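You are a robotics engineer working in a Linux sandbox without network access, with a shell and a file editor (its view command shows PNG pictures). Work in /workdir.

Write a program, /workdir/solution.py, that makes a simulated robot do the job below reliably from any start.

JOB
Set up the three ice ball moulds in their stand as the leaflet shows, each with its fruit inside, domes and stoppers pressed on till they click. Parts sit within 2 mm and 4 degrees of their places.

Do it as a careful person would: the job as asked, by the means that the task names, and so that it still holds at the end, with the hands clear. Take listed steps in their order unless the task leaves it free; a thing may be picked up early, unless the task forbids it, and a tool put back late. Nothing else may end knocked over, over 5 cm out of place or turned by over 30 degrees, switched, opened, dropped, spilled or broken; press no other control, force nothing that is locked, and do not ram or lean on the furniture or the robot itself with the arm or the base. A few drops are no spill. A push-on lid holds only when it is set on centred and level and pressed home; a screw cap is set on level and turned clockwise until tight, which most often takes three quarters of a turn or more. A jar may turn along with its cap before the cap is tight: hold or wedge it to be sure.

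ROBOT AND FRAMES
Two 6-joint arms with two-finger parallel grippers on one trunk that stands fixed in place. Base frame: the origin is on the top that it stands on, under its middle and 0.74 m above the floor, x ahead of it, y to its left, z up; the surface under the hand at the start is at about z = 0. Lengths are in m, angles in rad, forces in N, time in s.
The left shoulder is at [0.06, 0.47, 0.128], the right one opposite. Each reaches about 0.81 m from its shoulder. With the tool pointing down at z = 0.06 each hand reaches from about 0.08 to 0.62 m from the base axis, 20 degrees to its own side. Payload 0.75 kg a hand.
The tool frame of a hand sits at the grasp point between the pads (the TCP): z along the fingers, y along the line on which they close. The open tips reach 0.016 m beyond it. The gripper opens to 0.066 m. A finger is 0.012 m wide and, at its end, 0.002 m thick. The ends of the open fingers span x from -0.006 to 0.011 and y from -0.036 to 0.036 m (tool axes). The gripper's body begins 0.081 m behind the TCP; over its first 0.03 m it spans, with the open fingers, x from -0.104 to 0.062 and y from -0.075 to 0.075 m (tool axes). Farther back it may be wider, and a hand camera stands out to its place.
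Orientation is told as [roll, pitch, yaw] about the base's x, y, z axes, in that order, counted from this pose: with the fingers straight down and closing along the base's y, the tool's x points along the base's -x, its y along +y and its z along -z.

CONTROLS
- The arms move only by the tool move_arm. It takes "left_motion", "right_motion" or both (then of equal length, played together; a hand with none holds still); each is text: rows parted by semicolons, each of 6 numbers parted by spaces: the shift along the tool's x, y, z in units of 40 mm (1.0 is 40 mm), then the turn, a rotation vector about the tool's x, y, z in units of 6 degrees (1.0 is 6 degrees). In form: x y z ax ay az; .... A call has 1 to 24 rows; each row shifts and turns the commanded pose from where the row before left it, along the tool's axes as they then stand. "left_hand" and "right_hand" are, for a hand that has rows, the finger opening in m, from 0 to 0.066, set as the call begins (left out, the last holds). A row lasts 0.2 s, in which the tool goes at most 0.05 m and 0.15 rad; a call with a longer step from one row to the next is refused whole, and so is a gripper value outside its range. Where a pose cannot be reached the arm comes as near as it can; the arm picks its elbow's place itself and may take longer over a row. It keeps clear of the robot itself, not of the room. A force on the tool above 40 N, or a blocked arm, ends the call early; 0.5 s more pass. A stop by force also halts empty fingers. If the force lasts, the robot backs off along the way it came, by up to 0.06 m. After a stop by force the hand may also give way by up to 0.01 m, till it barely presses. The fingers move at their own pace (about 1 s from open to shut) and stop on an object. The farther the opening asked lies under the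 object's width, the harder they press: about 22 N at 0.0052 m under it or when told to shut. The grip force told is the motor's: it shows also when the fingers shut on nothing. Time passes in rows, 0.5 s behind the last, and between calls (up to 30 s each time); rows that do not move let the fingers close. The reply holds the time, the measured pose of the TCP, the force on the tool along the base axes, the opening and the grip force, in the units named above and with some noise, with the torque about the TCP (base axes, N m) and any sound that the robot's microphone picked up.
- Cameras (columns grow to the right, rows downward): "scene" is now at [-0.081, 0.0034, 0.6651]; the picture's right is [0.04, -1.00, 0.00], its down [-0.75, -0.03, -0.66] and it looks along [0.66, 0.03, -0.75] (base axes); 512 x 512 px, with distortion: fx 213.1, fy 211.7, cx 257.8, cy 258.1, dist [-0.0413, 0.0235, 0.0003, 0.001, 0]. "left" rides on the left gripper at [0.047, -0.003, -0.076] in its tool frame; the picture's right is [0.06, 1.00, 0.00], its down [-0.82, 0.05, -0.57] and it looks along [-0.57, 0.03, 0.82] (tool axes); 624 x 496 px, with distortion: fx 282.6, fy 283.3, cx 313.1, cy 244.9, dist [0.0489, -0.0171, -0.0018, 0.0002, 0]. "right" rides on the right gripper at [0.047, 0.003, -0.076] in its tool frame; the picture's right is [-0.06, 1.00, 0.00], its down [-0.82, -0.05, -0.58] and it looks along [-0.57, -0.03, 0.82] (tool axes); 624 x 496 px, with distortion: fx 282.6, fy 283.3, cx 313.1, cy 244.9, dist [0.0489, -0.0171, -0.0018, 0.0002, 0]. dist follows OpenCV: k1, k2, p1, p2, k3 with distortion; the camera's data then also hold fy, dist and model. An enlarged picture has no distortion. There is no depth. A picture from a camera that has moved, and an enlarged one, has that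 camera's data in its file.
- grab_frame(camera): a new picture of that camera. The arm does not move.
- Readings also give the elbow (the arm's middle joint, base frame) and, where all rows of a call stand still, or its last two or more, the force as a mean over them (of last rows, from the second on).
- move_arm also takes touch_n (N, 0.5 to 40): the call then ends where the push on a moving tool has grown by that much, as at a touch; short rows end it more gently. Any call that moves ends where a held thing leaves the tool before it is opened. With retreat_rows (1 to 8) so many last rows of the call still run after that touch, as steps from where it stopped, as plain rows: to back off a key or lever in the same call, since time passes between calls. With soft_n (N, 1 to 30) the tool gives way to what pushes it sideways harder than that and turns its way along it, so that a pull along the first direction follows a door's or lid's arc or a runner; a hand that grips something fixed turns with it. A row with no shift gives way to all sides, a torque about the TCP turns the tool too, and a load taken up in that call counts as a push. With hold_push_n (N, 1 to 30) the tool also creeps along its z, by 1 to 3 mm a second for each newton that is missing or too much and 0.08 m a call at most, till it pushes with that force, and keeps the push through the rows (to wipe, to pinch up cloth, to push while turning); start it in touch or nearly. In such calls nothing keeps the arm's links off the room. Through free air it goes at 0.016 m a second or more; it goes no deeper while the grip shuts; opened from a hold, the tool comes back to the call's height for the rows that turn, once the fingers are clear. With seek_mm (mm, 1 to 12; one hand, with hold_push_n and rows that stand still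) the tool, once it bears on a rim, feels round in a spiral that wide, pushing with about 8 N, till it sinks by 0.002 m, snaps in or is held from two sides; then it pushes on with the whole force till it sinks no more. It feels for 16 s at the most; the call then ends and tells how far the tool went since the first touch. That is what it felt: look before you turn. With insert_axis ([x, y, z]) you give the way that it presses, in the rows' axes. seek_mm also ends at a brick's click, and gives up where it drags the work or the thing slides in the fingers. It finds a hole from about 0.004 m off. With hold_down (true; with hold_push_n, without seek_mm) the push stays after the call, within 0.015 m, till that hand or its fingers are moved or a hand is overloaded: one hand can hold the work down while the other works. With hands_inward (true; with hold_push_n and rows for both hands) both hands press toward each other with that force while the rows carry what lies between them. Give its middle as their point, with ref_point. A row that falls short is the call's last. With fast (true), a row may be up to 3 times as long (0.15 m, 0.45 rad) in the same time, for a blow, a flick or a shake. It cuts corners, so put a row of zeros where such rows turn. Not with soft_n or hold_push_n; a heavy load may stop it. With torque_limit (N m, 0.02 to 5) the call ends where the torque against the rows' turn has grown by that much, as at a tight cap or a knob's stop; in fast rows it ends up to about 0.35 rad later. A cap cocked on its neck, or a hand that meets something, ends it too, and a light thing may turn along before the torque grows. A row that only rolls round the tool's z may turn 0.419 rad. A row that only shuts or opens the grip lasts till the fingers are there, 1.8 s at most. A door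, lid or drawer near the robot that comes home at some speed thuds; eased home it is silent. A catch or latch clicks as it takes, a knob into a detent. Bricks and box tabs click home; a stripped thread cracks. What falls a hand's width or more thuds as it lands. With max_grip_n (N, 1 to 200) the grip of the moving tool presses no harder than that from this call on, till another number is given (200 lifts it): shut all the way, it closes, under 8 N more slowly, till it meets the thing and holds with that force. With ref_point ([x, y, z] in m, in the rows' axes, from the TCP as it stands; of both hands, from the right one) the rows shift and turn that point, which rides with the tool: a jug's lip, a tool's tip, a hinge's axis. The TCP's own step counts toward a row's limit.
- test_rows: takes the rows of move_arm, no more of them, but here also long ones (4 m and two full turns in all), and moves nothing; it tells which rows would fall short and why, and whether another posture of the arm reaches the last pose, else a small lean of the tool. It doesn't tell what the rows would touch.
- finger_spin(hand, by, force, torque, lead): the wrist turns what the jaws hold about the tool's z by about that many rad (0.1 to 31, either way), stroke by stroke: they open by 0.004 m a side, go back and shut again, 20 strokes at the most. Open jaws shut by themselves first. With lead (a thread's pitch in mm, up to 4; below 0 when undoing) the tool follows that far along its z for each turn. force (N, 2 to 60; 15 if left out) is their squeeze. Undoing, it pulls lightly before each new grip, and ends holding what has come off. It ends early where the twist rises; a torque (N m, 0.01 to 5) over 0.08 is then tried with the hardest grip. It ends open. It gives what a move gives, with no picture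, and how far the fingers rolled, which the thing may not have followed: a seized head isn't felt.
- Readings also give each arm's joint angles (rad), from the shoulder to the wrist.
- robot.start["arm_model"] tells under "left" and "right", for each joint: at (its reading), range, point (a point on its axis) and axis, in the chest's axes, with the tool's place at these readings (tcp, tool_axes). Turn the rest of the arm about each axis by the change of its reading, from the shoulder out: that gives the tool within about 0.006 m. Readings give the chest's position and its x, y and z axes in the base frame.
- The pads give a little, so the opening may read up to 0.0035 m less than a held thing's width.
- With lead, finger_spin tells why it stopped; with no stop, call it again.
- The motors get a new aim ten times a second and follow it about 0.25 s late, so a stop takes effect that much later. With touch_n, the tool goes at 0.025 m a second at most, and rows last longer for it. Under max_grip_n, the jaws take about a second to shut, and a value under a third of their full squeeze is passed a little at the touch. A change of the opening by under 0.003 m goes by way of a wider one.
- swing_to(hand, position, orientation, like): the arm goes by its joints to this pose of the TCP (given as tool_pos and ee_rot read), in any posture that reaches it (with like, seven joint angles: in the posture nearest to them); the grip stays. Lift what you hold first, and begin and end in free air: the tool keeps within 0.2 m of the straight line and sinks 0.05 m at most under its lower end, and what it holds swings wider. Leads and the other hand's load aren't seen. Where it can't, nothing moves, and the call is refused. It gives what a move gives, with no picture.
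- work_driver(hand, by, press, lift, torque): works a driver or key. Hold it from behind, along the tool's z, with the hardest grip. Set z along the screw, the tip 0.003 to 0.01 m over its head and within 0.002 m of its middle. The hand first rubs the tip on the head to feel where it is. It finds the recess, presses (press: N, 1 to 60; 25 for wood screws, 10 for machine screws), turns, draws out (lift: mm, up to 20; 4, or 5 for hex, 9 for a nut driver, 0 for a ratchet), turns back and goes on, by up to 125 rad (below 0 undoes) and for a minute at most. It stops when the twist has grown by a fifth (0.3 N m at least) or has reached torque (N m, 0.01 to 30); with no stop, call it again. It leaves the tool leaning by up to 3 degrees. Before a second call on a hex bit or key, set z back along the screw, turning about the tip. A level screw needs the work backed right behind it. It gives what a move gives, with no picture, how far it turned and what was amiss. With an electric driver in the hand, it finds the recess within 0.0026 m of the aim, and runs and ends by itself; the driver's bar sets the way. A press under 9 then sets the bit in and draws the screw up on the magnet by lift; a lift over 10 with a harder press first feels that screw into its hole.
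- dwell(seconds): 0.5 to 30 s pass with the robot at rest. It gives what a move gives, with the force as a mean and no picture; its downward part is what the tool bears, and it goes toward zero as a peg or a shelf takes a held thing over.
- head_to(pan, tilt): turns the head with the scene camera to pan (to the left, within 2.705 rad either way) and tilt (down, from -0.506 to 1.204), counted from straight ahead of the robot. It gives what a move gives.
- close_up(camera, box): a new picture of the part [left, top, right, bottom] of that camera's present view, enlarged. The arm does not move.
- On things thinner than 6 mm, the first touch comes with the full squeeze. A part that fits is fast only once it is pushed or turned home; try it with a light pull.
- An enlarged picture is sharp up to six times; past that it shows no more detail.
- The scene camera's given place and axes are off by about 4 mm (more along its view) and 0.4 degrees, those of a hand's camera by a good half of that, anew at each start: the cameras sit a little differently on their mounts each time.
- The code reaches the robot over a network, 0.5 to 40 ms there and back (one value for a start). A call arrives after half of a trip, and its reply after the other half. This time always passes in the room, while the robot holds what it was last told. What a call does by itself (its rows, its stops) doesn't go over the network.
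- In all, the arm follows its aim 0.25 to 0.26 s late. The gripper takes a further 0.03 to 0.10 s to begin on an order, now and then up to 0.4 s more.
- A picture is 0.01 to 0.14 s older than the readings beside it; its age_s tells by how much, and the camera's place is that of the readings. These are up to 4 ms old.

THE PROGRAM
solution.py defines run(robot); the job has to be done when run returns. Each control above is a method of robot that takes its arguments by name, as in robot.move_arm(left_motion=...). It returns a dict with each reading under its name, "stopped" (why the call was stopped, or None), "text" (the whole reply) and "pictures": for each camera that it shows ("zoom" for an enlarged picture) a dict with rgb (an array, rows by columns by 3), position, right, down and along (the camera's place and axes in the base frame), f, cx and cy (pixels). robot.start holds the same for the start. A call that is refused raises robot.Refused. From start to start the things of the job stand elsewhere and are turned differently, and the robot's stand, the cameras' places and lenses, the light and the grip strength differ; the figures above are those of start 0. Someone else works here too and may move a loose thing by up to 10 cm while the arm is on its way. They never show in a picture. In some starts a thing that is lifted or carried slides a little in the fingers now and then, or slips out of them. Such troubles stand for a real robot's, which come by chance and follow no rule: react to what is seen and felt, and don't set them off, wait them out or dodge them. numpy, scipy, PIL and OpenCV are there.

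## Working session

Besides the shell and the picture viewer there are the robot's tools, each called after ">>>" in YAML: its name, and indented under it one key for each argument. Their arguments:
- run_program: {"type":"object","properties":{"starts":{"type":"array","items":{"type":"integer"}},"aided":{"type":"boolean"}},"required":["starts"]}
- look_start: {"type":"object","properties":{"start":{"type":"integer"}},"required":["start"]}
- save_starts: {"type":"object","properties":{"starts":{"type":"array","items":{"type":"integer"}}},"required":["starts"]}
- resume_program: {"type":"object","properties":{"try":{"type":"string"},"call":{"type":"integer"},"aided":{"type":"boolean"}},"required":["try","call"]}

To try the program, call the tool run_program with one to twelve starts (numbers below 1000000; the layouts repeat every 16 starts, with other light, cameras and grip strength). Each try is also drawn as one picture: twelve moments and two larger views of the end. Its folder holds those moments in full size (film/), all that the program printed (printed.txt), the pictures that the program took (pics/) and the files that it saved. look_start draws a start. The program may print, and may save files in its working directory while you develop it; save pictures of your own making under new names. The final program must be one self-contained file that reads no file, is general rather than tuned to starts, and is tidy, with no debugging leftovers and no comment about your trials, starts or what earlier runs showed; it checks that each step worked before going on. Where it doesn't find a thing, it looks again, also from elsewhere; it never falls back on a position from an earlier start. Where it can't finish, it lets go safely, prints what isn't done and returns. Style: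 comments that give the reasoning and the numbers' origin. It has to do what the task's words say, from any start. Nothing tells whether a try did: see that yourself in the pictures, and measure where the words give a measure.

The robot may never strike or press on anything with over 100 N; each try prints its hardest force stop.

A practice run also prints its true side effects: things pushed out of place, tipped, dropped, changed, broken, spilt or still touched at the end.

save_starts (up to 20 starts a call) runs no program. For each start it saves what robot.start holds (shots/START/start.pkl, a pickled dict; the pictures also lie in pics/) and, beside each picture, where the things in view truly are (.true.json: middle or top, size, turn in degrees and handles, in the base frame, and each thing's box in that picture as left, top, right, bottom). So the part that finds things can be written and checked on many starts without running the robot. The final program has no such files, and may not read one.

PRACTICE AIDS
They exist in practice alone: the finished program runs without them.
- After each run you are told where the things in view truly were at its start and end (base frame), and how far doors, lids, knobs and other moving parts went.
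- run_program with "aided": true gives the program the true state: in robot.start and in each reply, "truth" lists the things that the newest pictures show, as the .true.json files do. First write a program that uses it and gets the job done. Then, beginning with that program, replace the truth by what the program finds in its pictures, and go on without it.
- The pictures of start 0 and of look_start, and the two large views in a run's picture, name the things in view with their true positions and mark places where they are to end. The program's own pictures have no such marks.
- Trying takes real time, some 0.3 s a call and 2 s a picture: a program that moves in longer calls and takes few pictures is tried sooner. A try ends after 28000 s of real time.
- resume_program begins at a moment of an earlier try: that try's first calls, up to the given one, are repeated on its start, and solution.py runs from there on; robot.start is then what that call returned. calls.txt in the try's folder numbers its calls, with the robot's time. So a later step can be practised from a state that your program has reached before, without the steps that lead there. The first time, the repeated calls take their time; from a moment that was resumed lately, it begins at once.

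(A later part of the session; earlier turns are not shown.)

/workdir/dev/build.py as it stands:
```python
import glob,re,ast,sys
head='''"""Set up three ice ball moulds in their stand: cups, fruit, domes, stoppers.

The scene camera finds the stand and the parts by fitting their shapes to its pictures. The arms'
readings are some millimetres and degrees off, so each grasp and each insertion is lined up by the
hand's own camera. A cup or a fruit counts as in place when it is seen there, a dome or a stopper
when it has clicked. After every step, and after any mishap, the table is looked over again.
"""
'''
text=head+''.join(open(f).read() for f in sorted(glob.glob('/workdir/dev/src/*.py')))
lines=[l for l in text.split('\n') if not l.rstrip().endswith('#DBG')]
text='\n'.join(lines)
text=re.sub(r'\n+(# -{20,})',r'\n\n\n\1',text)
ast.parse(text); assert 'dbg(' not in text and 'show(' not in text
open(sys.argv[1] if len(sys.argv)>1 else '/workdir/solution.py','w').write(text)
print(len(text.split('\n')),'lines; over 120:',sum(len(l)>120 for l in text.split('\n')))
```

View /workdir/runs/034_start104/film.png

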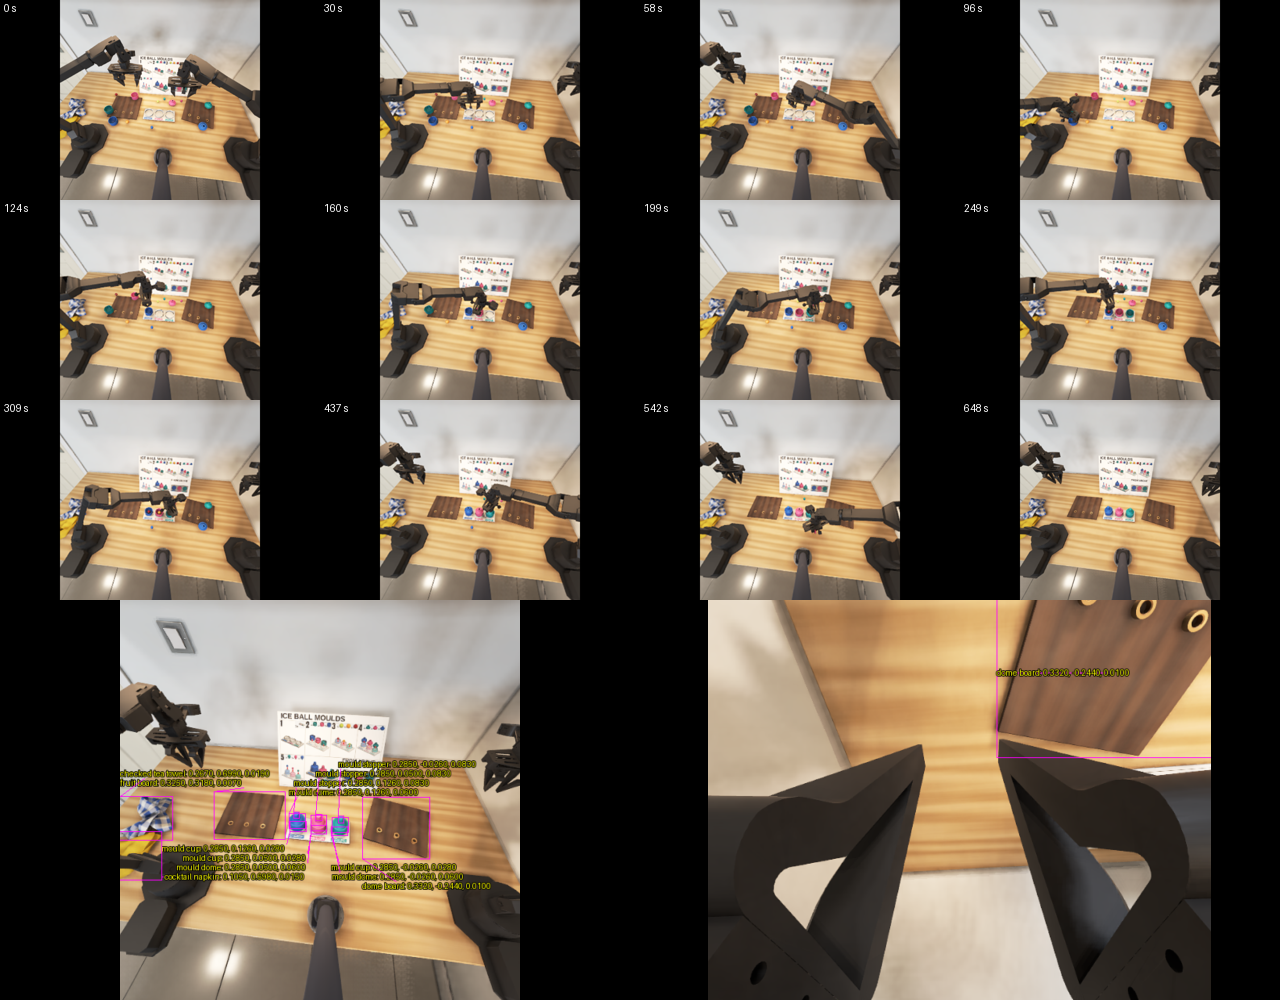

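```bash
cd /workdir; cp solution.py dev/built_034.py; cat dev/live.py; cat dev/harness.py; cat dev/sm.py
```

```text
import sys; sys.path.insert(0,'/workdir/dev')
import harness
def run(robot): harness.live(robot)
import pickle, numpy as np, cv2, glob, sys
def load(ns, upto='z'):
    for f in sorted(glob.glob('/workdir/dev/src/*.py')):
        if f.split('/')[-1][0]<=upto: exec(compile(open(f).read(),f,'exec'),ns)
class Logged:
    def __init__(s,robot):
        s._r=robot; s.start=robot.start; s.Refused=robot.Refused; s.tag=None; s.log=[]; s._add('start',{},robot.start)
    def _add(s,name,k,r):
        r=dict(r); r['pictures']={c:{**p,'rgb':cv2.imencode('.png',np.asarray(p['rgb']))[1]} for c,p in r.get('pictures',{}).items()}
        s.log.append((name,k,r,s.tag))
    def __getattr__(s,name):
        def f(**k):
            r=getattr(s._r,name)(**k); s._add(name,k,r); return r
        return f
    def save(s):
        for i in range(0,len(s.log),100): pickle.dump(s.log[i:i+100],open(f'log{i//100:02d}.pkl','wb'))
def readlog(run):
    L=[l for f in sorted(glob.glob((f'/workdir/runs/{run}' if '/' not in run else run)+'/log*.pkl')) for l in pickle.load(open(f,'rb'))]
    for l in L:
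        for p in l[2]['pictures'].values(): p['png']=p.pop('rgb')
    return L
def picture(l,key=None):
    p=l[2]['pictures']; p=dict(p[key] if key else list(p.values())[0]); p['rgb']=cv2.imdecode(p['png'],1); return p
import os,traceback,time
class Dev:
    """debug hooks shared by live runs and replays"""
    def __init__(s,ns,out='.'):
        s.ns=ns; s.n=0; s.out=out; s.im=None; s.robot=None; s.f=open(out+'/dbg.txt','w'); os.makedirs(out+'/dbg',exist_ok=True); ns['dbg']=s.dbg; ns['show']=s.show
    def dbg(s,*a):
        def f(x):
            if isinstance(x,np.ndarray): return '['+' '.join(f'{v:.1f}' if abs(x).max()>3.2 else f'{v:.2f}' for v in x.ravel())+']'
            if isinstance(x,(float,np.floating)): return f'{x:.2f}'
            if isinstance(x,(list,tuple)): return '('+', '.join(map(f,x))+')'
            return str(x)
        print(len(s.robot.log)-1,*map(f,a),file=s.f,flush=True)
    def show(s,view,items,same=False):
        if not same: s.im=cv2.resize(np.clip(view.rgb,0,255).astype(np.uint8)[...,::-1],None,fx=1.5,fy=1.5)
        for pose,groups in items:
            for e in groups:
                for p in view.project(s.ns['apply'](pose,e.points)):
                    if (p>0).all() and (p<view.size-1).all() and not view.hidden[int(p[1]),int(p[0])]:
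                        cv2.circle(s.im,tuple(int(v) for v in np.round(((p+.5)*1.5-.5)*8)),9,(0,255,0) if same else (0,255,255),-1,cv2.LINE_AA,3)
        cv2.imwrite(f'{s.out}/dbg/{len(s.robot.log)-1:03d}.jpg',s.im)
FUZZ='''
_rng=np.random.default_rng(SEED); _todo={}; _play=Arm.play
def _fuzzy(self,poses,opening=None,**o):
    p=getattr(self,'held',None)
    if p is None or o or opening is not None: return _play(self,poses,opening,**o)
    if p.name not in _todo: _todo[p.name]=int(_rng.integers(4,62)) if _rng.random()<SHARE else 10**6
    n=_todo[p.name]; _todo[p.name]-=len(poses)
    if not 0<=n<len(poses): return _play(self,poses)
    if n: _play(self,poses[:n])
    dbg('FUZZ',p.name,self.pose[:3,3]/MM)
    _play(self,(poses[n:]+[poses[-1]]*3)[:3],self.opening+0.007); _play(self,[self.command],0.0)
    self.command,self.exact,self.lead,self.ways=self.reading,False,np.zeros(6),None
    return 'the held thing left the tool'
Arm.play=_fuzzy
'''
def live(robot,fuzz=None,share=1.0):
    ns={}; load(ns); d=Dev(ns); d.robot=r=Logged(robot); extra=''
    if fuzz is not None:
        extra=FUZZ.replace('SEED',str(fuzz+int(abs(robot.start['left_tool_pos'][0])*1e4))).replace('SHARE',str(share)); exec(extra,ns)
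    open('src.txt','w').write(source()+extra)
    try: ns['run'](r)
    except Exception: traceback.print_exc(limit=-3,file=sys.stdout)
    finally: r.save()
class Replay:
    class Refused(Exception): pass
    def __init__(s,L):
        s.L=L; s.log=[]; s.start=s._next('start')
    def _next(s,name):
        l=s.L[len(s.log)]; assert l[0]==name,(len(s.log),l[0],name); s.log.append(l); r=dict(l[2]); r['pictures']={c:picture(l,c) for c in l[2]['pictures']}; return r
    def __getattr__(s,name): return lambda **k:s._next(name)

import types
def source(): return ''.join(open(f).read() for f in sorted(glob.glob('/workdir/dev/src/*.py')))
def module(text=None):
    m=types.ModuleType('sol'); sys.modules['sol']=m
    if text is None: load(m.__dict__)
    else: exec(compile(text,'src.txt','exec'),m.__dict__)
    return m.__dict__
class Enough(BaseException): pass
def snapshots(run,calls,hook=None):
    """replay a run with its own source; pickle the job as it stands just before each call+1"""
    ns=module(open(f'/workdir/runs/{run}/src.txt').read()); ns['dbg']=ns['show']=lambda *a,**k:None
    r=Replay(readlog(run)); job=ns['Job'](r); nxt=r._next; os.makedirs('/workdir/dev/snap',exist_ok=True)
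    def step(name):
        n=len(r.log)-1
        if n in calls:
            f=sys._getframe(); loc={}
            while f:
                if f.f_code.co_filename=='src.txt': loc.setdefault(f.f_code.co_name,{k:v for k,v in f.f_locals.items() if isinstance(v,(np.ndarray,float,int,ns['Part'],ns['Hand']))})
                f=f.f_back
            p=pickle.Pickler(open(f'/workdir/dev/snap/{run}_{n}.pkl','wb')); p.persistent_id=lambda o:'robot' if o is r else None; p.dump((job,loc))
            if n==max(calls): raise Enough
        return nxt(name)
    r._next=step
    if hook: hook(ns,job,r)
    try: job.do()
    except Enough: pass
def restore(run,call,robot,out='.'):
    sys.modules["__main__"].Replay=Replay
    ns=module(); d=Dev(ns,out); d.robot=robot
    u=pickle.Unpickler(open(f'/workdir/dev/snap/{run}_{call}.pkl','rb')); u.persistent_load=lambda i:robot
    job,loc=u.load(); [p.__dict__.setdefault("snags",0) for p in job.bench.parts]; job.setbacks=(ns["Trouble"],robot.Refused,ValueError,cv2.error); return ns,job,loc
def resume(robot,run,call,fn):
    r=Logged(robot); ns,job,loc=restore(run,call,r)
    try: fn(ns,job,loc,r)
    except Exception: traceback.print_exc(limit=-3,file=sys.stdout)
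    finally: r.save()
if __name__=='__main__': snapshots(sys.argv[1],[int(a) for a in sys.argv[2:]])
# short summary of runs: troubles, seeks, relays, final truth
import sys,re,glob
for run in sys.argv[1:]:
  for d in sorted(glob.glob(f'/workdir/runs/{run}'+('' if 'start' in run else '*'))):
    print('#####',d.split('/')[-1]); cur=None; line=''
    for l in open(d+'/dbg.txt'):
        w=l.split()
        if w[1]=='==': print(line); line=f'{w[0]} {" ".join(w[2:])}:'; n=0
        elif w[1]=='plan': pl=f'{w[2][0]}{float(w[3]):.1f}/{float(w[7]):.0f}'; line+='' if line.endswith(pl) else ' '+pl
        elif w[1]=='near': line+=' n'
        elif w[1]=='line': line+=' l'
        elif w[1]=='press': line+='p'
        elif w[1]=='seek': line+=' SEEK'+('+' if 'True' in l else '-')
        elif w[1]=='relay': line+=' RELAY'
        elif w[1]=='doubt': line+=' DOUBT '+' '.join(w[2:])
        elif w[1]=='FUZZ': line+=' FUZZ'+l[l.index('['):].strip()
        elif w[1]=='refused': line+=' r'
        elif w[1]=='!!': line+=f' !!{w[0]} '+' '.join(w[2:]).replace('slipped out of the fingers','slip')
    print(line)
```

```bash
cd /workdir; cp dev/live.py solution.py
```

```text
(no output)
```

>>> run_program:
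  starts: [201,202,204,205,206,207,208,209,211,212,214,215]
  aided: true

```text
start 201: the program ran to its end; ended at 580 s after 409 calls; force stops 0; side effects: none; picture: runs/035_start201/film.png
truly, at the start (base frame, m): mould cup middle [0.202, 0.414, 0.024], turned -157.0 degrees; cherry middle [0.187, 0.202, 0.011], turned -145.0 degrees; mould cup middle [0.398, 0.13, 0.018], turned 77.0 degrees; melon ball middle [0.286, 0.27, 0.023], turned -61.0 degrees; mould cup middle [0.42, 0.354, 0.029], turned -114.0 degrees; green grape middle [0.404, 0.459, 0.01], turned -17.0 degrees; mould dome middle [0.354, -0.361, 0.028], turned 92.0 degrees; mould stopper middle [0.27, -0.137, 0.023], turned -92.0 degrees; mould dome middle [0.167, -0.336, 0.026], turned 142.0 degrees; mould stopper middle [0.45, -0.326, 0.012], turned 10.0 degrees; mould dome middle [0.175, -0.158, 0.027], turned 54.0 degrees; mould stopper middle [0.414, -0.032, 0.012], turned -90.0 degrees; dome board middle [0.291, -0.232, 0.01], turned -93.0 degrees; fruit board middle [0.325, 0.312, 0.007], turned -90.0 degrees; ice mould stand middle [0.28, 0.05, 0.012], turned -90.0 degrees; ice ball moulds leaflet middle [0.582, 0.054, 0.133], turned -89.0 degrees
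truly, at the end (base frame, m): mould cup middle [0.285, 0.126, 0.028], turned 145.0 degrees; mould cup middle [0.285, 0.05, 0.028], turned 76.0 degrees; melon ball middle [0.285, 0.049, 0.028], turned -16.0 degrees; mould cup middle [0.285, -0.026, 0.028], turned 155.0 degrees; green grape middle [0.285, -0.028, 0.026], turned -92.0 degrees; mould dome middle [0.285, 0.126, 0.06], turned -126.0 degrees; mould stopper middle [0.285, 0.126, 0.083], turned -91.0 degrees; mould dome middle [0.285, 0.05, 0.06], turned -42.0 degrees; mould stopper middle [0.285, 0.05, 0.083], turned -63.0 degrees; mould dome middle [0.285, -0.026, 0.06], turned -51.0 degrees; mould stopper middle [0.285, -0.026, 0.083], turned -105.0 degrees; fruit board middle [0.325, 0.312, 0.007], turned -90.0 degrees; dome board middle [0.291, -0.232, 0.01], turned -93.0 degrees; checked tea towel middle [0.267, 0.699, 0.019], its own corners [[0.354, 0.665, 0.01], [0.28, 0.741, 0.001], [0.174, 0.782, 0.001], [0.284, 0.634, 0.042]], 20% lying open; cocktail napkin middle [0.105, 0.698, 0.015], its own corners [[0.082, 0.72, 0.004], [0.071, 0.82, 0.001], [0.094, 0.636, 0.033], [0.187, 0.652, 0.001]], 32% lying open
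Looking again: the pink stopper has moved.
All three moulds are set up.

start 202: the program ran to its end; ended at 551 s after 400 calls; force stops 0; side effects: none; picture: runs/035_start202/film.png
truly, at the start (base frame, m): mould cup middle [0.4, 0.343, 0.024], turned 78.0 degrees; cherry middle [0.345, 0.178, 0.011], turned 77.0 degrees; mould cup middle [0.282, 0.328, 0.029], turned 26.0 degrees; melon ball middle [0.175, 0.401, 0.023], turned -13.0 degrees; mould cup middle [0.136, 0.277, 0.018], turned 25.0 degrees; green grape middle [0.358, 0.47, 0.01], turned 96.0 degrees; mould dome middle [0.124, -0.194, 0.021], turned -49.0 degrees; mould stopper middle [0.362, -0.266, 0.023], turned 136.0 degrees; mould dome middle [0.346, -0.198, 0.032], turned -87.0 degrees; mould stopper middle [0.19, -0.26, 0.023], turned -70.0 degrees; mould dome middle [0.375, 0.055, 0.021], turned -168.0 degrees; mould stopper middle [0.122, -0.098, 0.012], turned 64.0 degrees; ice mould stand middle [0.23, 0.05, 0.012], turned -90.0 degrees; ice ball moulds leaflet middle [0.553, 0.083, 0.133], turned -92.0 degrees; fruit board middle [0.275, 0.318, 0.007], turned -90.0 degrees; dome board middle [0.275, -0.218, 0.01], turned -90.0 degrees
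truly, at the end (base frame, m): mould cup middle [0.235, 0.127, 0.028], turned -27.0 degrees; cherry middle [0.235, 0.127, 0.027], turned 96.0 degrees; mould cup middle [0.235, 0.05, 0.028], turned -5.0 degrees; mould cup middle [0.235, -0.025, 0.028], turned -20.0 degrees; green grape middle [0.236, -0.024, 0.026], turned 21.0 degrees; mould dome middle [0.235, 0.127, 0.06], turned -3.0 degrees; mould stopper middle [0.235, 0.127, 0.083], turned -149.0 degrees; mould dome middle [0.235, 0.05, 0.06], turned -57.0 degrees; mould stopper middle [0.235, 0.05, 0.083], turned -85.0 degrees; mould dome middle [0.235, -0.025, 0.06], turned -168.0 degrees; mould stopper middle [0.235, -0.025, 0.083], turned 79.0 degrees; fruit board middle [0.275, 0.318, 0.007], turned -90.0 degrees; dome board middle [0.275, -0.218, 0.01], turned -90.0 degrees; checked tea towel middle [0.217, 0.699, 0.019], its own corners [[0.304, 0.665, 0.01], [0.23, 0.741, 0.001], [0.124, 0.782, 0.001], [0.234, 0.634, 0.042]], 20% lying open; ice ball moulds leaflet middle [0.553, 0.083, 0.133], turned -92.0 degrees
Looking again: the fingers met something at the melon ball.
All three moulds are set up.

start 204: the program ran to its end; ended at 567 s after 401 calls; force stops 0; side effects: none; picture: runs/035_start204/film.png
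truly, at the start (base frame, m): mould cup middle [0.431, 0.405, 0.029], turned 103.0 degrees; cherry middle [0.253, 0.404, 0.022], turned -100.0 degrees; mould cup middle [0.417, 0.254, 0.029], turned -67.0 degrees; melon ball middle [0.357, 0.102, 0.012], turned 89.0 degrees; mould cup middle [0.232, 0.482, 0.018], turned -114.0 degrees; green grape middle [0.172, 0.236, 0.01], turned -168.0 degrees; mould dome middle [0.202, -0.374, 0.026], turned 158.0 degrees; mould stopper middle [0.438, -0.334, 0.012], turned 75.0 degrees; mould dome middle [0.174, -0.065, 0.021], turned 55.0 degrees; mould stopper middle [0.345, -0.387, 0.009], turned 11.0 degrees; mould dome middle [0.346, -0.174, 0.032], turned -95.0 degrees; mould stopper middle [0.43, -0.036, 0.012], turned -36.0 degrees; dome board middle [0.306, -0.256, 0.01], turned -78.0 degrees; ice mould stand middle [0.28, 0.05, 0.012], turned -90.0 degrees; ice ball moulds leaflet middle [0.596, 0.063, 0.133], turned -94.0 degrees; fruit board middle [0.339, 0.339, 0.007], turned -88.0 degrees
truly, at the end (base frame, m): mould cup middle [0.285, 0.126, 0.028], turned 58.0 degrees; mould cup middle [0.286, 0.05, 0.028], turned -95.0 degrees; melon ball middle [0.286, 0.05, 0.028], turned 59.0 degrees; mould cup middle [0.285, -0.026, 0.028], turned 170.0 degrees; mould dome middle [0.285, 0.126, 0.06], turned 58.0 degrees; mould stopper middle [0.285, 0.126, 0.083], turned 151.0 degrees; mould dome middle [0.286, 0.05, 0.06], turned 70.0 degrees; mould stopper middle [0.286, 0.05, 0.083], turned 47.0 degrees; mould dome middle [0.285, -0.026, 0.06], turned -80.0 degrees; mould stopper middle [0.285, -0.026, 0.083], turned -20.0 degrees; fruit board middle [0.339, 0.339, 0.007], turned -88.0 degrees; dome board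 middle [0.306, -0.256, 0.01], turned -78.0 degrees; checked tea towel middle [0.267, 0.699, 0.019], its own corners [[0.354, 0.665, 0.01], [0.28, 0.741, 0.001], [0.174, 0.782, 0.001], [0.284, 0.634, 0.042]], 20% lying open; cocktail napkin middle [0.105, 0.698, 0.015], its own corners [[0.082, 0.72, 0.004], [0.071, 0.82, 0.001], [0.094, 0.636, 0.033], [0.187, 0.652, 0.001]], 32% lying open
All three moulds are set up.

start 205: the program ran to its end; ended at 613 s after 444 calls; force stops 0; side effects: none; picture: runs/035_start205/film.png
truly, at the start (base frame, m): mould cup middle [0.38, 0.241, 0.029], turned 159.0 degrees; cherry middle [0.438, 0.181, 0.011], turned 179.0 degrees; mould cup middle [0.476, 0.323, 0.023], turned 33.0 degrees; melon ball middle [0.259, 0.444, 0.023], turned 120.0 degrees; mould cup middle [0.39, 0.057, 0.018], turned 17.0 degrees; green grape middle [0.299, 0.367, 0.021], turned 19.0 degrees; mould dome middle [0.399, -0.382, 0.022], turned 105.0 degrees; mould stopper middle [0.39, -0.069, 0.012], turned 79.0 degrees; mould dome middle [0.176, -0.054, 0.021], turned 177.0 degrees; mould stopper middle [0.41, -0.217, 0.009], turned 79.0 degrees; mould dome middle [0.207, -0.39, 0.021], turned 38.0 degrees; mould stopper middle [0.291, -0.342, 0.023], turned -135.0 degrees; dome board middle [0.289, -0.245, 0.01], turned -92.0 degrees; ice mould stand middle [0.28, 0.05, 0.012], turned -90.0 degrees; fruit board middle [0.35, 0.331, 0.007], turned -93.0 degrees; ice ball moulds leaflet middle [0.588, 0.034, 0.133], turned -86.0 degrees
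truly, at the end (base frame, m): mould cup middle [0.285, 0.126, 0.028], turned 131.0 degrees; cherry middle [0.285, 0.125, 0.027], turned -157.0 degrees; mould cup middle [0.286, 0.05, 0.028], turned -133.0 degrees; melon ball middle [0.286, 0.05, 0.028], turned 59.0 degrees; mould cup middle [0.286, -0.026, 0.028], turned -43.0 degrees; green grape middle [0.286, -0.026, 0.026], turned 14.0 degrees; mould dome middle [0.285, 0.126, 0.06], turned -148.0 degrees; mould stopper middle [0.285, 0.126, 0.083], turned 94.0 degrees; mould dome middle [0.286, 0.05, 0.06], turned -169.0 degrees; mould stopper middle [0.286, 0.05, 0.083], turned 42.0 degrees; mould dome middle [0.286, -0.026, 0.06], turned 69.0 degrees; mould stopper middle [0.286, -0.026, 0.083], turned -120.0 degrees; fruit board middle [0.35, 0.331, 0.007], turned -93.0 degrees; dome board middle [0.289, -0.245, 0.01], turned -92.0 degrees; checked tea towel middle [0.267, 0.7, 0.019], its own corners [[0.354, 0.665, 0.01], [0.28, 0.741, 0.001], [0.174, 0.782, 0.001], [0.284, 0.634, 0.042]], 20% lying open; cocktail napkin middle [0.105, 0.698, 0.015], its own corners [[0.082, 0.72, 0.004], [0.071, 0.82, 0.001], [0.094, 0.636, 0.033], [0.187, 0.652, 0.001]], 32% lying open
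Looking again: the pink cup slipped out of the fingers.
All three moulds are set up.

start 206: the program ran to its end; ended at 762 s after 482 calls; force stops 0; side effects: none; picture: runs/035_start206/film.png
truly, at the start (base frame, m): mould cup middle [0.474, 0.317, 0.018], turned 26.0 degrees; cherry middle [0.206, 0.241, 0.011], turned 87.0 degrees; mould cup middle [0.288, 0.4, 0.029], turned 2.0 degrees; melon ball middle [0.175, 0.099, 0.012], turned 166.0 degrees; mould cup middle [0.399, 0.412, 0.029], turned -174.0 degrees; green grape middle [0.355, 0.32, 0.021], turned 93.0 degrees; mould dome middle [0.402, -0.332, 0.029], turned 24.0 degrees; mould stopper middle [0.365, -0.035, 0.012], turned -10.0 degrees; mould dome middle [0.229, -0.219, 0.029], turned -37.0 degrees; mould stopper middle [0.47, -0.247, 0.012], turned 56.0 degrees; mould dome middle [0.401, -0.125, 0.032], turned 30.0 degrees; mould stopper middle [0.177, -0.302, 0.012], turned 1.0 degrees; dome board middle [0.339, -0.211, 0.01], turned -90.0 degrees; ice mould stand middle [0.28, 0.05, 0.012], turned -90.0 degrees; fruit board middle [0.335, 0.304, 0.007], turned -86.0 degrees; ice ball moulds leaflet middle [0.604, 0.02, 0.133], turned -89.0 degrees
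truly, at the end (base frame, m): mould cup middle [0.286, 0.126, 0.028], turned 3.0 degrees; mould cup middle [0.286, 0.05, 0.028], turned -44.0 degrees; mould cup middle [0.285, -0.026, 0.028], turned 139.0 degrees; green grape middle [0.284, -0.026, 0.026], turned 46.0 degrees; mould dome middle [0.286, 0.126, 0.06], turned -163.0 degrees; mould stopper middle [0.286, 0.126, 0.083], turned -37.0 degrees; mould dome middle [0.286, 0.05, 0.06], turned -143.0 degrees; mould stopper middle [0.286, 0.05, 0.083], turned 86.0 degrees; mould dome middle [0.285, -0.026, 0.06], turned 39.0 degrees; mould stopper middle [0.285, -0.026, 0.083], turned 91.0 degrees; fruit board middle [0.335, 0.304, 0.007], turned -86.0 degrees; dome board middle [0.339, -0.211, 0.01], turned -90.0 degrees; checked tea towel middle [0.267, 0.7, 0.019], its own corners [[0.354, 0.665, 0.01], [0.28, 0.741, 0.001], [0.174, 0.782, 0.001], [0.284, 0.634, 0.042]], 20% lying open; cocktail napkin middle [0.105, 0.698, 0.015], its own corners [[0.082, 0.72, 0.004], [0.071, 0.82, 0.001], [0.094, 0.636, 0.033], [0.187, 0.652, 0.001]], 32% lying open
Looking again: the blue stopper does not go in.
All three moulds are set up.

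start 207: the program ran to its end; ended at 532 s after 398 calls; force stops 0; side effects: none; picture: runs/035_start207/film.png
truly, at the start (base frame, m): mould cup middle [0.222, 0.33, 0.029], turned 171.0 degrees; cherry middle [0.296, 0.369, 0.022], turned -35.0 degrees; mould cup middle [0.318, 0.22, 0.029], turned -61.0 degrees; melon ball middle [0.172, 0.125, 0.012], turned -159.0 degrees; mould cup middle [0.439, 0.444, 0.018], turned -28.0 degrees; green grape middle [0.171, 0.194, 0.01], turned -22.0 degrees; mould dome middle [0.345, -0.301, 0.032], turned 170.0 degrees; mould stopper middle [0.36, 0.02, 0.012], turned -128.0 degrees; mould dome middle [0.405, -0.115, 0.032], turned -2.0 degrees; mould stopper middle [0.206, -0.277, 0.012], turned 23.0 degrees; mould dome middle [0.288, -0.384, 0.021], turned -5.0 degrees; mould stopper middle [0.322, -0.106, 0.023], turned -124.0 degrees; ice mould stand middle [0.28, 0.05, 0.012], turned -90.0 degrees; dome board middle [0.335, -0.216, 0.01], turned -86.0 degrees; fruit board middle [0.316, 0.315, 0.007], turned -94.0 degrees; ice ball moulds leaflet middle [0.602, 0.027, 0.133], turned -93.0 degrees
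truly, at the end (base frame, m): mould cup middle [0.285, 0.126, 0.028], turned 142.0 degrees; cherry middle [0.285, 0.126, 0.027], turned -65.0 degrees; mould cup middle [0.285, 0.05, 0.028], turned -77.0 degrees; mould cup middle [0.285, -0.025, 0.028], turned -148.0 degrees; mould dome middle [0.285, 0.126, 0.06], turned -116.0 degrees; mould stopper middle [0.285, 0.126, 0.083], turned -144.0 degrees; mould dome middle [0.285, 0.05, 0.06], turned 12.0 degrees; mould stopper middle [0.285, 0.05, 0.083], turned 97.0 degrees; mould dome middle [0.285, -0.025, 0.06], turned 39.0 degrees; mould stopper middle [0.285, -0.025, 0.083], turned -124.0 degrees; fruit board middle [0.316, 0.315, 0.007], turned -94.0 degrees; dome board middle [0.335, -0.216, 0.01], turned -86.0 degrees; checked tea towel middle [0.267, 0.699, 0.019], its own corners [[0.354, 0.665, 0.01], [0.28, 0.741, 0.001], [0.174, 0.782, 0.001], [0.284, 0.634, 0.042]], 20% lying open; cocktail napkin middle [0.105, 0.698, 0.015], its own corners [[0.082, 0.72, 0.004], [0.071, 0.82, 0.001], [0.094, 0.636, 0.033], [0.187, 0.652, 0.001]], 32% lying open
All three moulds are set up.

start 208: the program ran to its end; ended at 554 s after 391 calls; force stops 0; side effects: none; picture: runs/035_start208/film.png
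truly, at the start (base frame, m): mould cup middle [0.421, 0.399, 0.029], turned -146.0 degrees; cherry middle [0.178, 0.232, 0.011], turned -111.0 degrees; mould cup middle [0.245, 0.399, 0.026], turned -146.0 degrees; melon ball middle [0.305, 0.237, 0.023], turned 162.0 degrees; mould cup middle [0.182, 0.12, 0.018], turned 166.0 degrees; green grape middle [0.366, 0.114, 0.01], turned -134.0 degrees; mould dome middle [0.211, -0.314, 0.027], turned -20.0 degrees; mould stopper middle [0.304, -0.255, 0.023], turned 77.0 degrees; mould dome middle [0.299, -0.375, 0.021], turned -9.0 degrees; mould stopper middle [0.171, -0.212, 0.012], turned -44.0 degrees; mould dome middle [0.386, 0.007, 0.021], turned 32.0 degrees; mould stopper middle [0.193, -0.14, 0.012], turned 128.0 degrees; ice mould stand middle [0.28, 0.05, 0.012], turned -90.0 degrees; dome board middle [0.325, -0.218, 0.01], turned -90.0 degrees; fruit board middle [0.352, 0.331, 0.007], turned -93.0 degrees; ice ball moulds leaflet middle [0.584, 0.04, 0.133], turned -93.0 degrees
truly, at the end (base frame, m): mould cup middle [0.285, 0.126, 0.028], turned 169.0 degrees; mould cup middle [0.286, 0.05, 0.028], turned 170.0 degrees; melon ball middle [0.285, 0.051, 0.028], turned 147.0 degrees; mould cup middle [0.285, -0.026, 0.028], turned 136.0 degrees; green grape middle [0.285, -0.026, 0.026], turned -165.0 degrees; mould dome middle [0.285, 0.126, 0.06], turned -121.0 degrees; mould stopper middle [0.285, 0.126, 0.083], turned -58.0 degrees; mould dome middle [0.286, 0.05, 0.06], turned 21.0 degrees; mould stopper middle [0.286, 0.05, 0.083], turned -44.0 degrees; mould dome middle [0.285, -0.026, 0.06], turned 17.0 degrees; mould stopper middle [0.285, -0.026, 0.083], turned 174.0 degrees; fruit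 board middle [0.352, 0.331, 0.007], turned -93.0 degrees; dome board middle [0.325, -0.218, 0.01], turned -90.0 degrees; checked tea towel middle [0.267, 0.7, 0.019], its own corners [[0.354, 0.665, 0.01], [0.28, 0.741, 0.001], [0.174, 0.782, 0.001], [0.284, 0.634, 0.042]], 20% lying open; cocktail napkin middle [0.105, 0.698, 0.015], its own corners [[0.082, 0.72, 0.004], [0.071, 0.82, 0.001], [0.094, 0.636, 0.033], [0.187, 0.652, 0.001]], 32% lying open; ice mould stand middle [0.28, 0.05, 0.012], turned -90.0 degrees
All three moulds are set up.

start 209: the program ran to its end; ended at 581 s after 402 calls; force stops 0; side effects: none; picture: runs/035_start209/film.png
truly, at the start (base frame, m): mould cup middle [0.42, -0.02, 0.018], turned 41.0 degrees; cherry middle [0.231, 0.393, 0.022], turned 87.0 degrees; mould cup middle [0.174, 0.079, 0.018], turned 179.0 degrees; melon ball middle [0.371, 0.286, 0.023], turned -85.0 degrees; mould cup middle [0.425, 0.178, 0.018], turned 73.0 degrees; green grape middle [0.315, 0.462, 0.01], turned -151.0 degrees; mould dome middle [0.301, -0.377, 0.021], turned 46.0 degrees; mould stopper middle [0.417, -0.291, 0.023], turned -34.0 degrees; mould dome middle [0.403, 0.089, 0.021], turned -72.0 degrees; mould stopper middle [0.186, -0.043, 0.012], turned 123.0 degrees; mould dome middle [0.324, -0.23, 0.032], turned 173.0 degrees; mould stopper middle [0.432, -0.087, 0.012], turned 162.0 degrees; dome board middle [0.323, -0.204, 0.01], turned -92.0 degrees; ice mould stand middle [0.28, 0.05, 0.012], turned -90.0 degrees; ice ball moulds leaflet middle [0.578, 0.046, 0.133], turned -89.0 degrees; fruit board middle [0.325, 0.318, 0.007], turned -90.0 degrees
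truly, at the end (base frame, m): mould cup middle [0.286, 0.126, 0.028], turned 41.0 degrees; mould cup middle [0.285, 0.05, 0.028], turned 157.0 degrees; melon ball middle [0.286, 0.051, 0.028], turned -117.0 degrees; mould cup middle [0.285, -0.026, 0.028], turned -123.0 degrees; mould dome middle [0.286, 0.126, 0.06], turned 121.0 degrees; mould stopper middle [0.286, 0.126, 0.083], turned 58.0 degrees; mould dome middle [0.285, 0.05, 0.06], turned -58.0 degrees; mould stopper middle [0.285, 0.05, 0.083], turned 121.0 degrees; mould dome middle [0.285, -0.026, 0.06], turned -158.0 degrees; mould stopper middle [0.285, -0.026, 0.083], turned 148.0 degrees; fruit board middle [0.325, 0.318, 0.007], turned -90.0 degrees; dome board middle [0.323, -0.204, 0.01], turned -92.0 degrees; checked tea towel middle [0.267, 0.699, 0.019], its own corners [[0.354, 0.665, 0.01], [0.28, 0.741, 0.001], [0.174, 0.782, 0.001], [0.284, 0.634, 0.042]], 20% lying open; cocktail napkin middle [0.105, 0.698, 0.015], its own corners [[0.082, 0.72, 0.004], [0.071, 0.82, 0.001], [0.094, 0.636, 0.033], [0.187, 0.652, 0.001]], 32% lying open
Looking again: the pink cup has moved.
All three moulds are set up.

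start 211: the program ran to its end; ended at 550 s after 395 calls; force stops 0; side effects: none; picture: runs/035_start211/film.png
truly, at the start (base frame, m): mould cup middle [0.123, 0.336, 0.018], turned -70.0 degrees; cherry middle [0.372, 0.344, 0.022], turned -123.0 degrees; mould cup middle [0.2, 0.434, 0.029], turned 34.0 degrees; melon ball middle [0.334, 0.178, 0.012], turned 161.0 degrees; mould cup middle [0.12, 0.242, 0.018], turned 62.0 degrees; green grape middle [0.259, 0.223, 0.021], turned -176.0 degrees; mould dome middle [0.134, -0.111, 0.021], turned -103.0 degrees; mould stopper middle [0.3, -0.09, 0.012], turned -75.0 degrees; mould dome middle [0.349, -0.01, 0.021], turned 72.0 degrees; mould stopper middle [0.19, -0.349, 0.012], turned 32.0 degrees; mould dome middle [0.304, -0.379, 0.021], turned 113.0 degrees; mould stopper middle [0.162, -0.23, 0.012], turned 85.0 degrees; ice ball moulds leaflet middle [0.54, 0.057, 0.133], turned -93.0 degrees; fruit board middle [0.287, 0.338, 0.007], turned -83.0 degrees; ice mould stand middle [0.23, 0.05, 0.012], turned -90.0 degrees; dome board middle [0.275, -0.218, 0.01], turned -90.0 degrees
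truly, at the end (base frame, m): mould cup middle [0.235, 0.126, 0.028], turned -70.0 degrees; cherry middle [0.235, 0.126, 0.027], turned -169.0 degrees; mould cup middle [0.235, 0.05, 0.028], turned -41.0 degrees; melon ball middle [0.235, 0.051, 0.028], turned 114.0 degrees; mould cup middle [0.235, -0.026, 0.028], turned 76.0 degrees; mould dome middle [0.235, 0.126, 0.06], turned -58.0 degrees; mould stopper middle [0.235, 0.126, 0.083], turned -89.0 degrees; mould dome middle [0.235, 0.05, 0.06], turned 62.0 degrees; mould stopper middle [0.235, 0.05, 0.083], turned 152.0 degrees; mould dome middle [0.235, -0.026, 0.06], turned 173.0 degrees; mould stopper middle [0.235, -0.026, 0.083], turned 24.0 degrees; fruit board middle [0.287, 0.338, 0.007], turned -83.0 degrees; dome board middle [0.275, -0.218, 0.01], turned -90.0 degrees; checked tea towel middle [0.217, 0.699, 0.019], its own corners [[0.304, 0.665, 0.01], [0.23, 0.741, 0.001], [0.124, 0.782, 0.001], [0.234, 0.634, 0.042]], 20% lying open
All three moulds are set up.

start 212: the program ran to its end; ended at 589 s after 404 calls; force stops 0; side effects: none; picture: runs/035_start212/film.png
truly, at the start (base frame, m): mould cup middle [0.183, 0.119, 0.018], turned -15.0 degrees; cherry middle [0.39, 0.106, 0.011], turned 136.0 degrees; mould cup middle [0.44, 0.338, 0.018], turned -88.0 degrees; melon ball middle [0.344, 0.262, 0.023], turned 112.0 degrees; mould cup middle [0.191, 0.373, 0.027], turned 70.0 degrees; green grape middle [0.222, 0.291, 0.021], turned -24.0 degrees; mould dome middle [0.428, -0.36, 0.026], turned -18.0 degrees; mould stopper middle [0.319, -0.215, 0.023], turned -41.0 degrees; mould dome middle [0.198, -0.311, 0.028], turned 29.0 degrees; mould stopper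 middle [0.436, -0.01, 0.012], turned -141.0 degrees; mould dome middle [0.21, -0.162, 0.029], turned -16.0 degrees; mould stopper middle [0.442, -0.195, 0.012], turned 34.0 degrees; dome board middle [0.315, -0.235, 0.01], turned -94.0 degrees; ice mould stand middle [0.28, 0.05, 0.012], turned -90.0 degrees; fruit board middle [0.311, 0.318, 0.007], turned -79.0 degrees; ice ball moulds leaflet middle [0.605, 0.088, 0.133], turned -88.0 degrees
truly, at the end (base frame, m): mould cup middle [0.285, 0.126, 0.028], turned 16.0 degrees; cherry middle [0.286, 0.125, 0.027], turned 137.0 degrees; mould cup middle [0.285, 0.051, 0.028], turned -119.0 degrees; melon ball middle [0.285, 0.05, 0.028], turned 83.0 degrees; mould cup middle [0.285, -0.025, 0.028], turned -153.0 degrees; green grape middle [0.284, -0.024, 0.026], turned -68.0 degrees; mould dome middle [0.285, 0.126, 0.06], turned 73.0 degrees; mould stopper middle [0.285, 0.126, 0.083], turned -176.0 degrees; mould dome middle [0.285, 0.051, 0.06], turned -103.0 degrees; mould stopper middle [0.285, 0.051, 0.083], turned -112.0 degrees; mould dome middle [0.285, -0.025, 0.06], turned -99.0 degrees; mould stopper middle [0.285, -0.025, 0.083], turned 168.0 degrees; fruit board middle [0.311, 0.318, 0.007], turned -79.0 degrees; dome board middle [0.315, -0.235, 0.01], turned -94.0 degrees; checked tea towel middle [0.267, 0.699, 0.019], its own corners [[0.354, 0.665, 0.01], [0.28, 0.741, 0.001], [0.174, 0.782, 0.001], [0.284, 0.634, 0.042]], 20% lying open; cocktail napkin middle [0.105, 0.698, 0.015], its own corners [[0.082, 0.72, 0.004], [0.071, 0.82, 0.001], [0.094, 0.636, 0.033], [0.187, 0.652, 0.001]], 32% lying open
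All three moulds are set up.

start 214: the program ran to its end; ended at 572 s after 407 calls; force stops 0; side effects: none; picture: runs/035_start214/film.png
truly, at the start (base frame, m): mould cup middle [0.27, 0.475, 0.018], turned -90.0 degrees; cherry middle [0.088, 0.199, 0.011], turned 27.0 degrees; mould cup middle [0.305, 0.164, 0.018], turned -16.0 degrees; melon ball middle [0.244, 0.4, 0.023], turned -127.0 degrees; mould cup middle [0.098, 0.338, 0.018], turned -37.0 degrees; green grape middle [0.27, 0.352, 0.021], turned -174.0 degrees; mould dome middle [0.085, -0.293, 0.021], turned 154.0 degrees; mould stopper middle [0.17, -0.33, 0.023], turned -96.0 degrees; mould dome middle [0.3, -0.133, 0.032], turned 44.0 degrees; mould stopper middle [0.152, -0.249, 0.023], turned -26.0 degrees; mould dome middle [0.103, -0.188, 0.028], turned 158.0 degrees; mould stopper middle [0.342, 0.04, 0.012], turned 125.0 degrees; ice ball moulds leaflet middle [0.504, 0.068, 0.133], turned -89.0 degrees; ice mould stand middle [0.18, 0.05, 0.012], turned -90.0 degrees; dome board middle [0.22, -0.226, 0.01], turned -84.0 degrees; fruit board middle [0.228, 0.318, 0.007], turned -90.0 degrees
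truly, at the end (base frame, m): mould cup middle [0.185, 0.127, 0.028], turned -176.0 degrees; mould cup middle [0.185, 0.051, 0.028], turned -46.0 degrees; mould cup middle [0.185, -0.025, 0.028], turned -23.0 degrees; green grape middle [0.186, -0.026, 0.026], turned 140.0 degrees; mould dome middle [0.185, 0.127, 0.06], turned -102.0 degrees; mould stopper middle [0.185, 0.127, 0.083], turned -172.0 degrees; mould dome middle [0.185, 0.051, 0.06], turned 74.0 degrees; mould stopper middle [0.185, 0.051, 0.083], turned -132.0 degrees; mould dome middle [0.185, -0.025, 0.06], turned 65.0 degrees; mould stopper middle [0.185, -0.025, 0.083], turned 140.0 degrees; fruit board middle [0.228, 0.318, 0.007], turned -90.0 degrees; dome board middle [0.22, -0.226, 0.01], turned -84.0 degrees; checked tea towel middle [0.167, 0.7, 0.019], its own corners [[0.254, 0.665, 0.01], [0.18, 0.741, 0.001], [0.074, 0.782, 0.001], [0.184, 0.634, 0.042]], 20% lying open; ice ball moulds leaflet middle [0.504, 0.068, 0.133], turned -89.0 degrees
Looking again: the blue cup has moved.
All three moulds are set up.

start 215: the program ran to its end; ended at 636 s after 450 calls; force stops 0; side effects: none; picture: runs/035_start215/film.png
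truly, at the start (base frame, m): mould cup middle [0.339, 0.295, 0.029], turned -151.0 degrees; cherry middle [0.256, 0.328, 0.022], turned 8.0 degrees; mould cup middle [0.4, 0.067, 0.018], turned 42.0 degrees; melon ball middle [0.178, 0.299, 0.012], turned 101.0 degrees; mould cup middle [0.233, 0.449, 0.024], turned 145.0 degrees; green grape middle [0.331, 0.472, 0.01], turned -83.0 degrees; mould dome middle [0.411, -0.364, 0.021], turned 95.0 degrees; mould stopper middle [0.446, -0.123, 0.009], turned -86.0 degrees; mould dome middle [0.456, -0.279, 0.021], turned 162.0 degrees; mould stopper middle [0.356, -0.367, 0.012], turned -33.0 degrees; mould dome middle [0.341, -0.261, 0.032], turned 41.0 degrees; mould stopper middle [0.189, -0.03, 0.012], turned 32.0 degrees; ice mould stand middle [0.28, 0.05, 0.012], turned -90.0 degrees; dome board middle [0.325, -0.218, 0.01], turned -90.0 degrees; ice ball moulds leaflet middle [0.583, 0.022, 0.133], turned -85.0 degrees; fruit board middle [0.319, 0.311, 0.007], turned -93.0 degrees
truly, at the end (base frame, m): mould cup middle [0.285, 0.127, 0.028], turned 149.0 degrees; cherry middle [0.286, 0.127, 0.027], turned -6.0 degrees; mould cup middle [0.284, 0.051, 0.028], turned 43.0 degrees; mould cup middle [0.285, -0.026, 0.028], turned -17.0 degrees; mould dome middle [0.285, 0.127, 0.06], turned 126.0 degrees; mould stopper middle [0.285, 0.127, 0.083], turned 116.0 degrees; mould dome middle [0.284, 0.051, 0.06], turned -169.0 degrees; mould stopper middle [0.284, 0.051, 0.083], turned 11.0 degrees; mould dome middle [0.285, -0.026, 0.06], turned 55.0 degrees; mould stopper middle [0.285, -0.026, 0.083], turned 0.0 degrees; fruit board middle [0.319, 0.311, 0.007], turned -93.0 degrees; dome board middle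 [0.325, -0.218, 0.01], turned -90.0 degrees; checked tea towel middle [0.267, 0.7, 0.019], its own corners [[0.354, 0.665, 0.01], [0.28, 0.741, 0.001], [0.174, 0.782, 0.001], [0.284, 0.634, 0.042]], 20% lying open; cocktail napkin middle [0.105, 0.698, 0.015], its own corners [[0.082, 0.72, 0.004], [0.071, 0.82, 0.001], [0.094, 0.636, 0.033], [0.187, 0.652, 0.001]], 32% lying open; ice mould stand middle [0.28, 0.05, 0.012], turned -90.0 degrees
All three moulds are set up.
```

```bash
cd /workdir; python3 dev/build.py; python3 dev/sm.py 035 | grep -E '#####|!!|SEEK|RELAY|DOUBT| r '
```

```text
2235 lines; over 120: 0
##### 035_start201
66 pink cup: l0.5/0 n n l l lpp SEEK+
99 teal cup: l0.7/0 n l l lpp SEEK+
238 pink dome: r0.9/20 r r1.8/30 r1.7/30 n l lppp
327 pink stopper: r0.5/10 !!333 the pink stopper has moved
##### 035_start202
148 melon ball: l0.6/0 n !!155 the fingers met something at the melon ball
162 melon ball: r r r r l0.9/30 n l l
220 blue dome: r1.2/20 n n l l lp SEEK+
##### 035_start204
34 blue cup: l0.5/0 n l lpp SEEK+
67 pink cup: l0.5/0 n l lppp SEEK+
97 teal cup: l0.8/0 n l lpp SEEK+
299 blue stopper: r2.2/20 n l lpp SEEK+
##### 035_start205
34 blue cup: l0.5/0 n l lppp SEEK+
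67 pink cup: l0.7/0 n !!80 the pink cup slip
348 pink stopper: r10.9/90 r10.5/90 n RELAY
##### 035_start206
203 blue dome: r1.3/30 n l l lpp SEEK+
264 teal dome: r0.0/0 n l lpp SEEK+
293 blue stopper: l0.8/10 n n l l lpppp SEEK- SEEK- l l l l lpppp SEEK- SEEK- l lpppp SEEK- SEEK- DOUBT blue cup !!366 the blue stopper does not go in RELAY
##### 035_start207
210 blue dome: r1.7/20 n l l l l l lpp SEEK+
##### 035_start208
99 teal cup: l0.7/0 n l l l lpp SEEK+
295 blue stopper: r2.2/30 n l l lpp SEEK+
##### 035_start209
65 pink cup: l0.5/0 !!71 the pink cup has moved
76 pink cup: l0.5/0 n l lpp SEEK+
106 teal cup: l0.8/0 n l lpp SEEK+
308 blue stopper: r1.9/20 n n l l l lppp SEEK+
##### 035_start211
331 pink stopper: r0.5/10 r r0.9/10 r0.7/10 n l l lpp
##### 035_start212
66 pink cup: l0.5/0 n l l lpppp DOUBT pink cup
216 blue dome: r1.4/30 n l lpp SEEK+
246 pink dome: r0.8/20 n l lpp SEEK+
277 teal dome: r0.5/10 n l lpp SEEK+
307 blue stopper: r2.2/30 n l lpp SEEK+
##### 035_start214
35 blue cup: l0.5/0 l1.4/0 !!44 the blue cup has moved
311 blue stopper: r1.4/20 r r r1.8/20 r1.5/20 n l l lpp SEEK+
##### 035_start215
74 pink cup: l0.6/0 n n l lpp SEEK+
105 teal cup: r l0.8/10 l0.9/10 n l lpppp
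218 blue dome: r1.9/20 n l l l l l l lppp SEEK+
259 pink dome: r0.3/10 n l l lpp SEEK+
291 teal dome: r0.0/0 n l l lpp SEEK+
322 blue stopper: r10.8/90 r10.5/90 n RELAY
```

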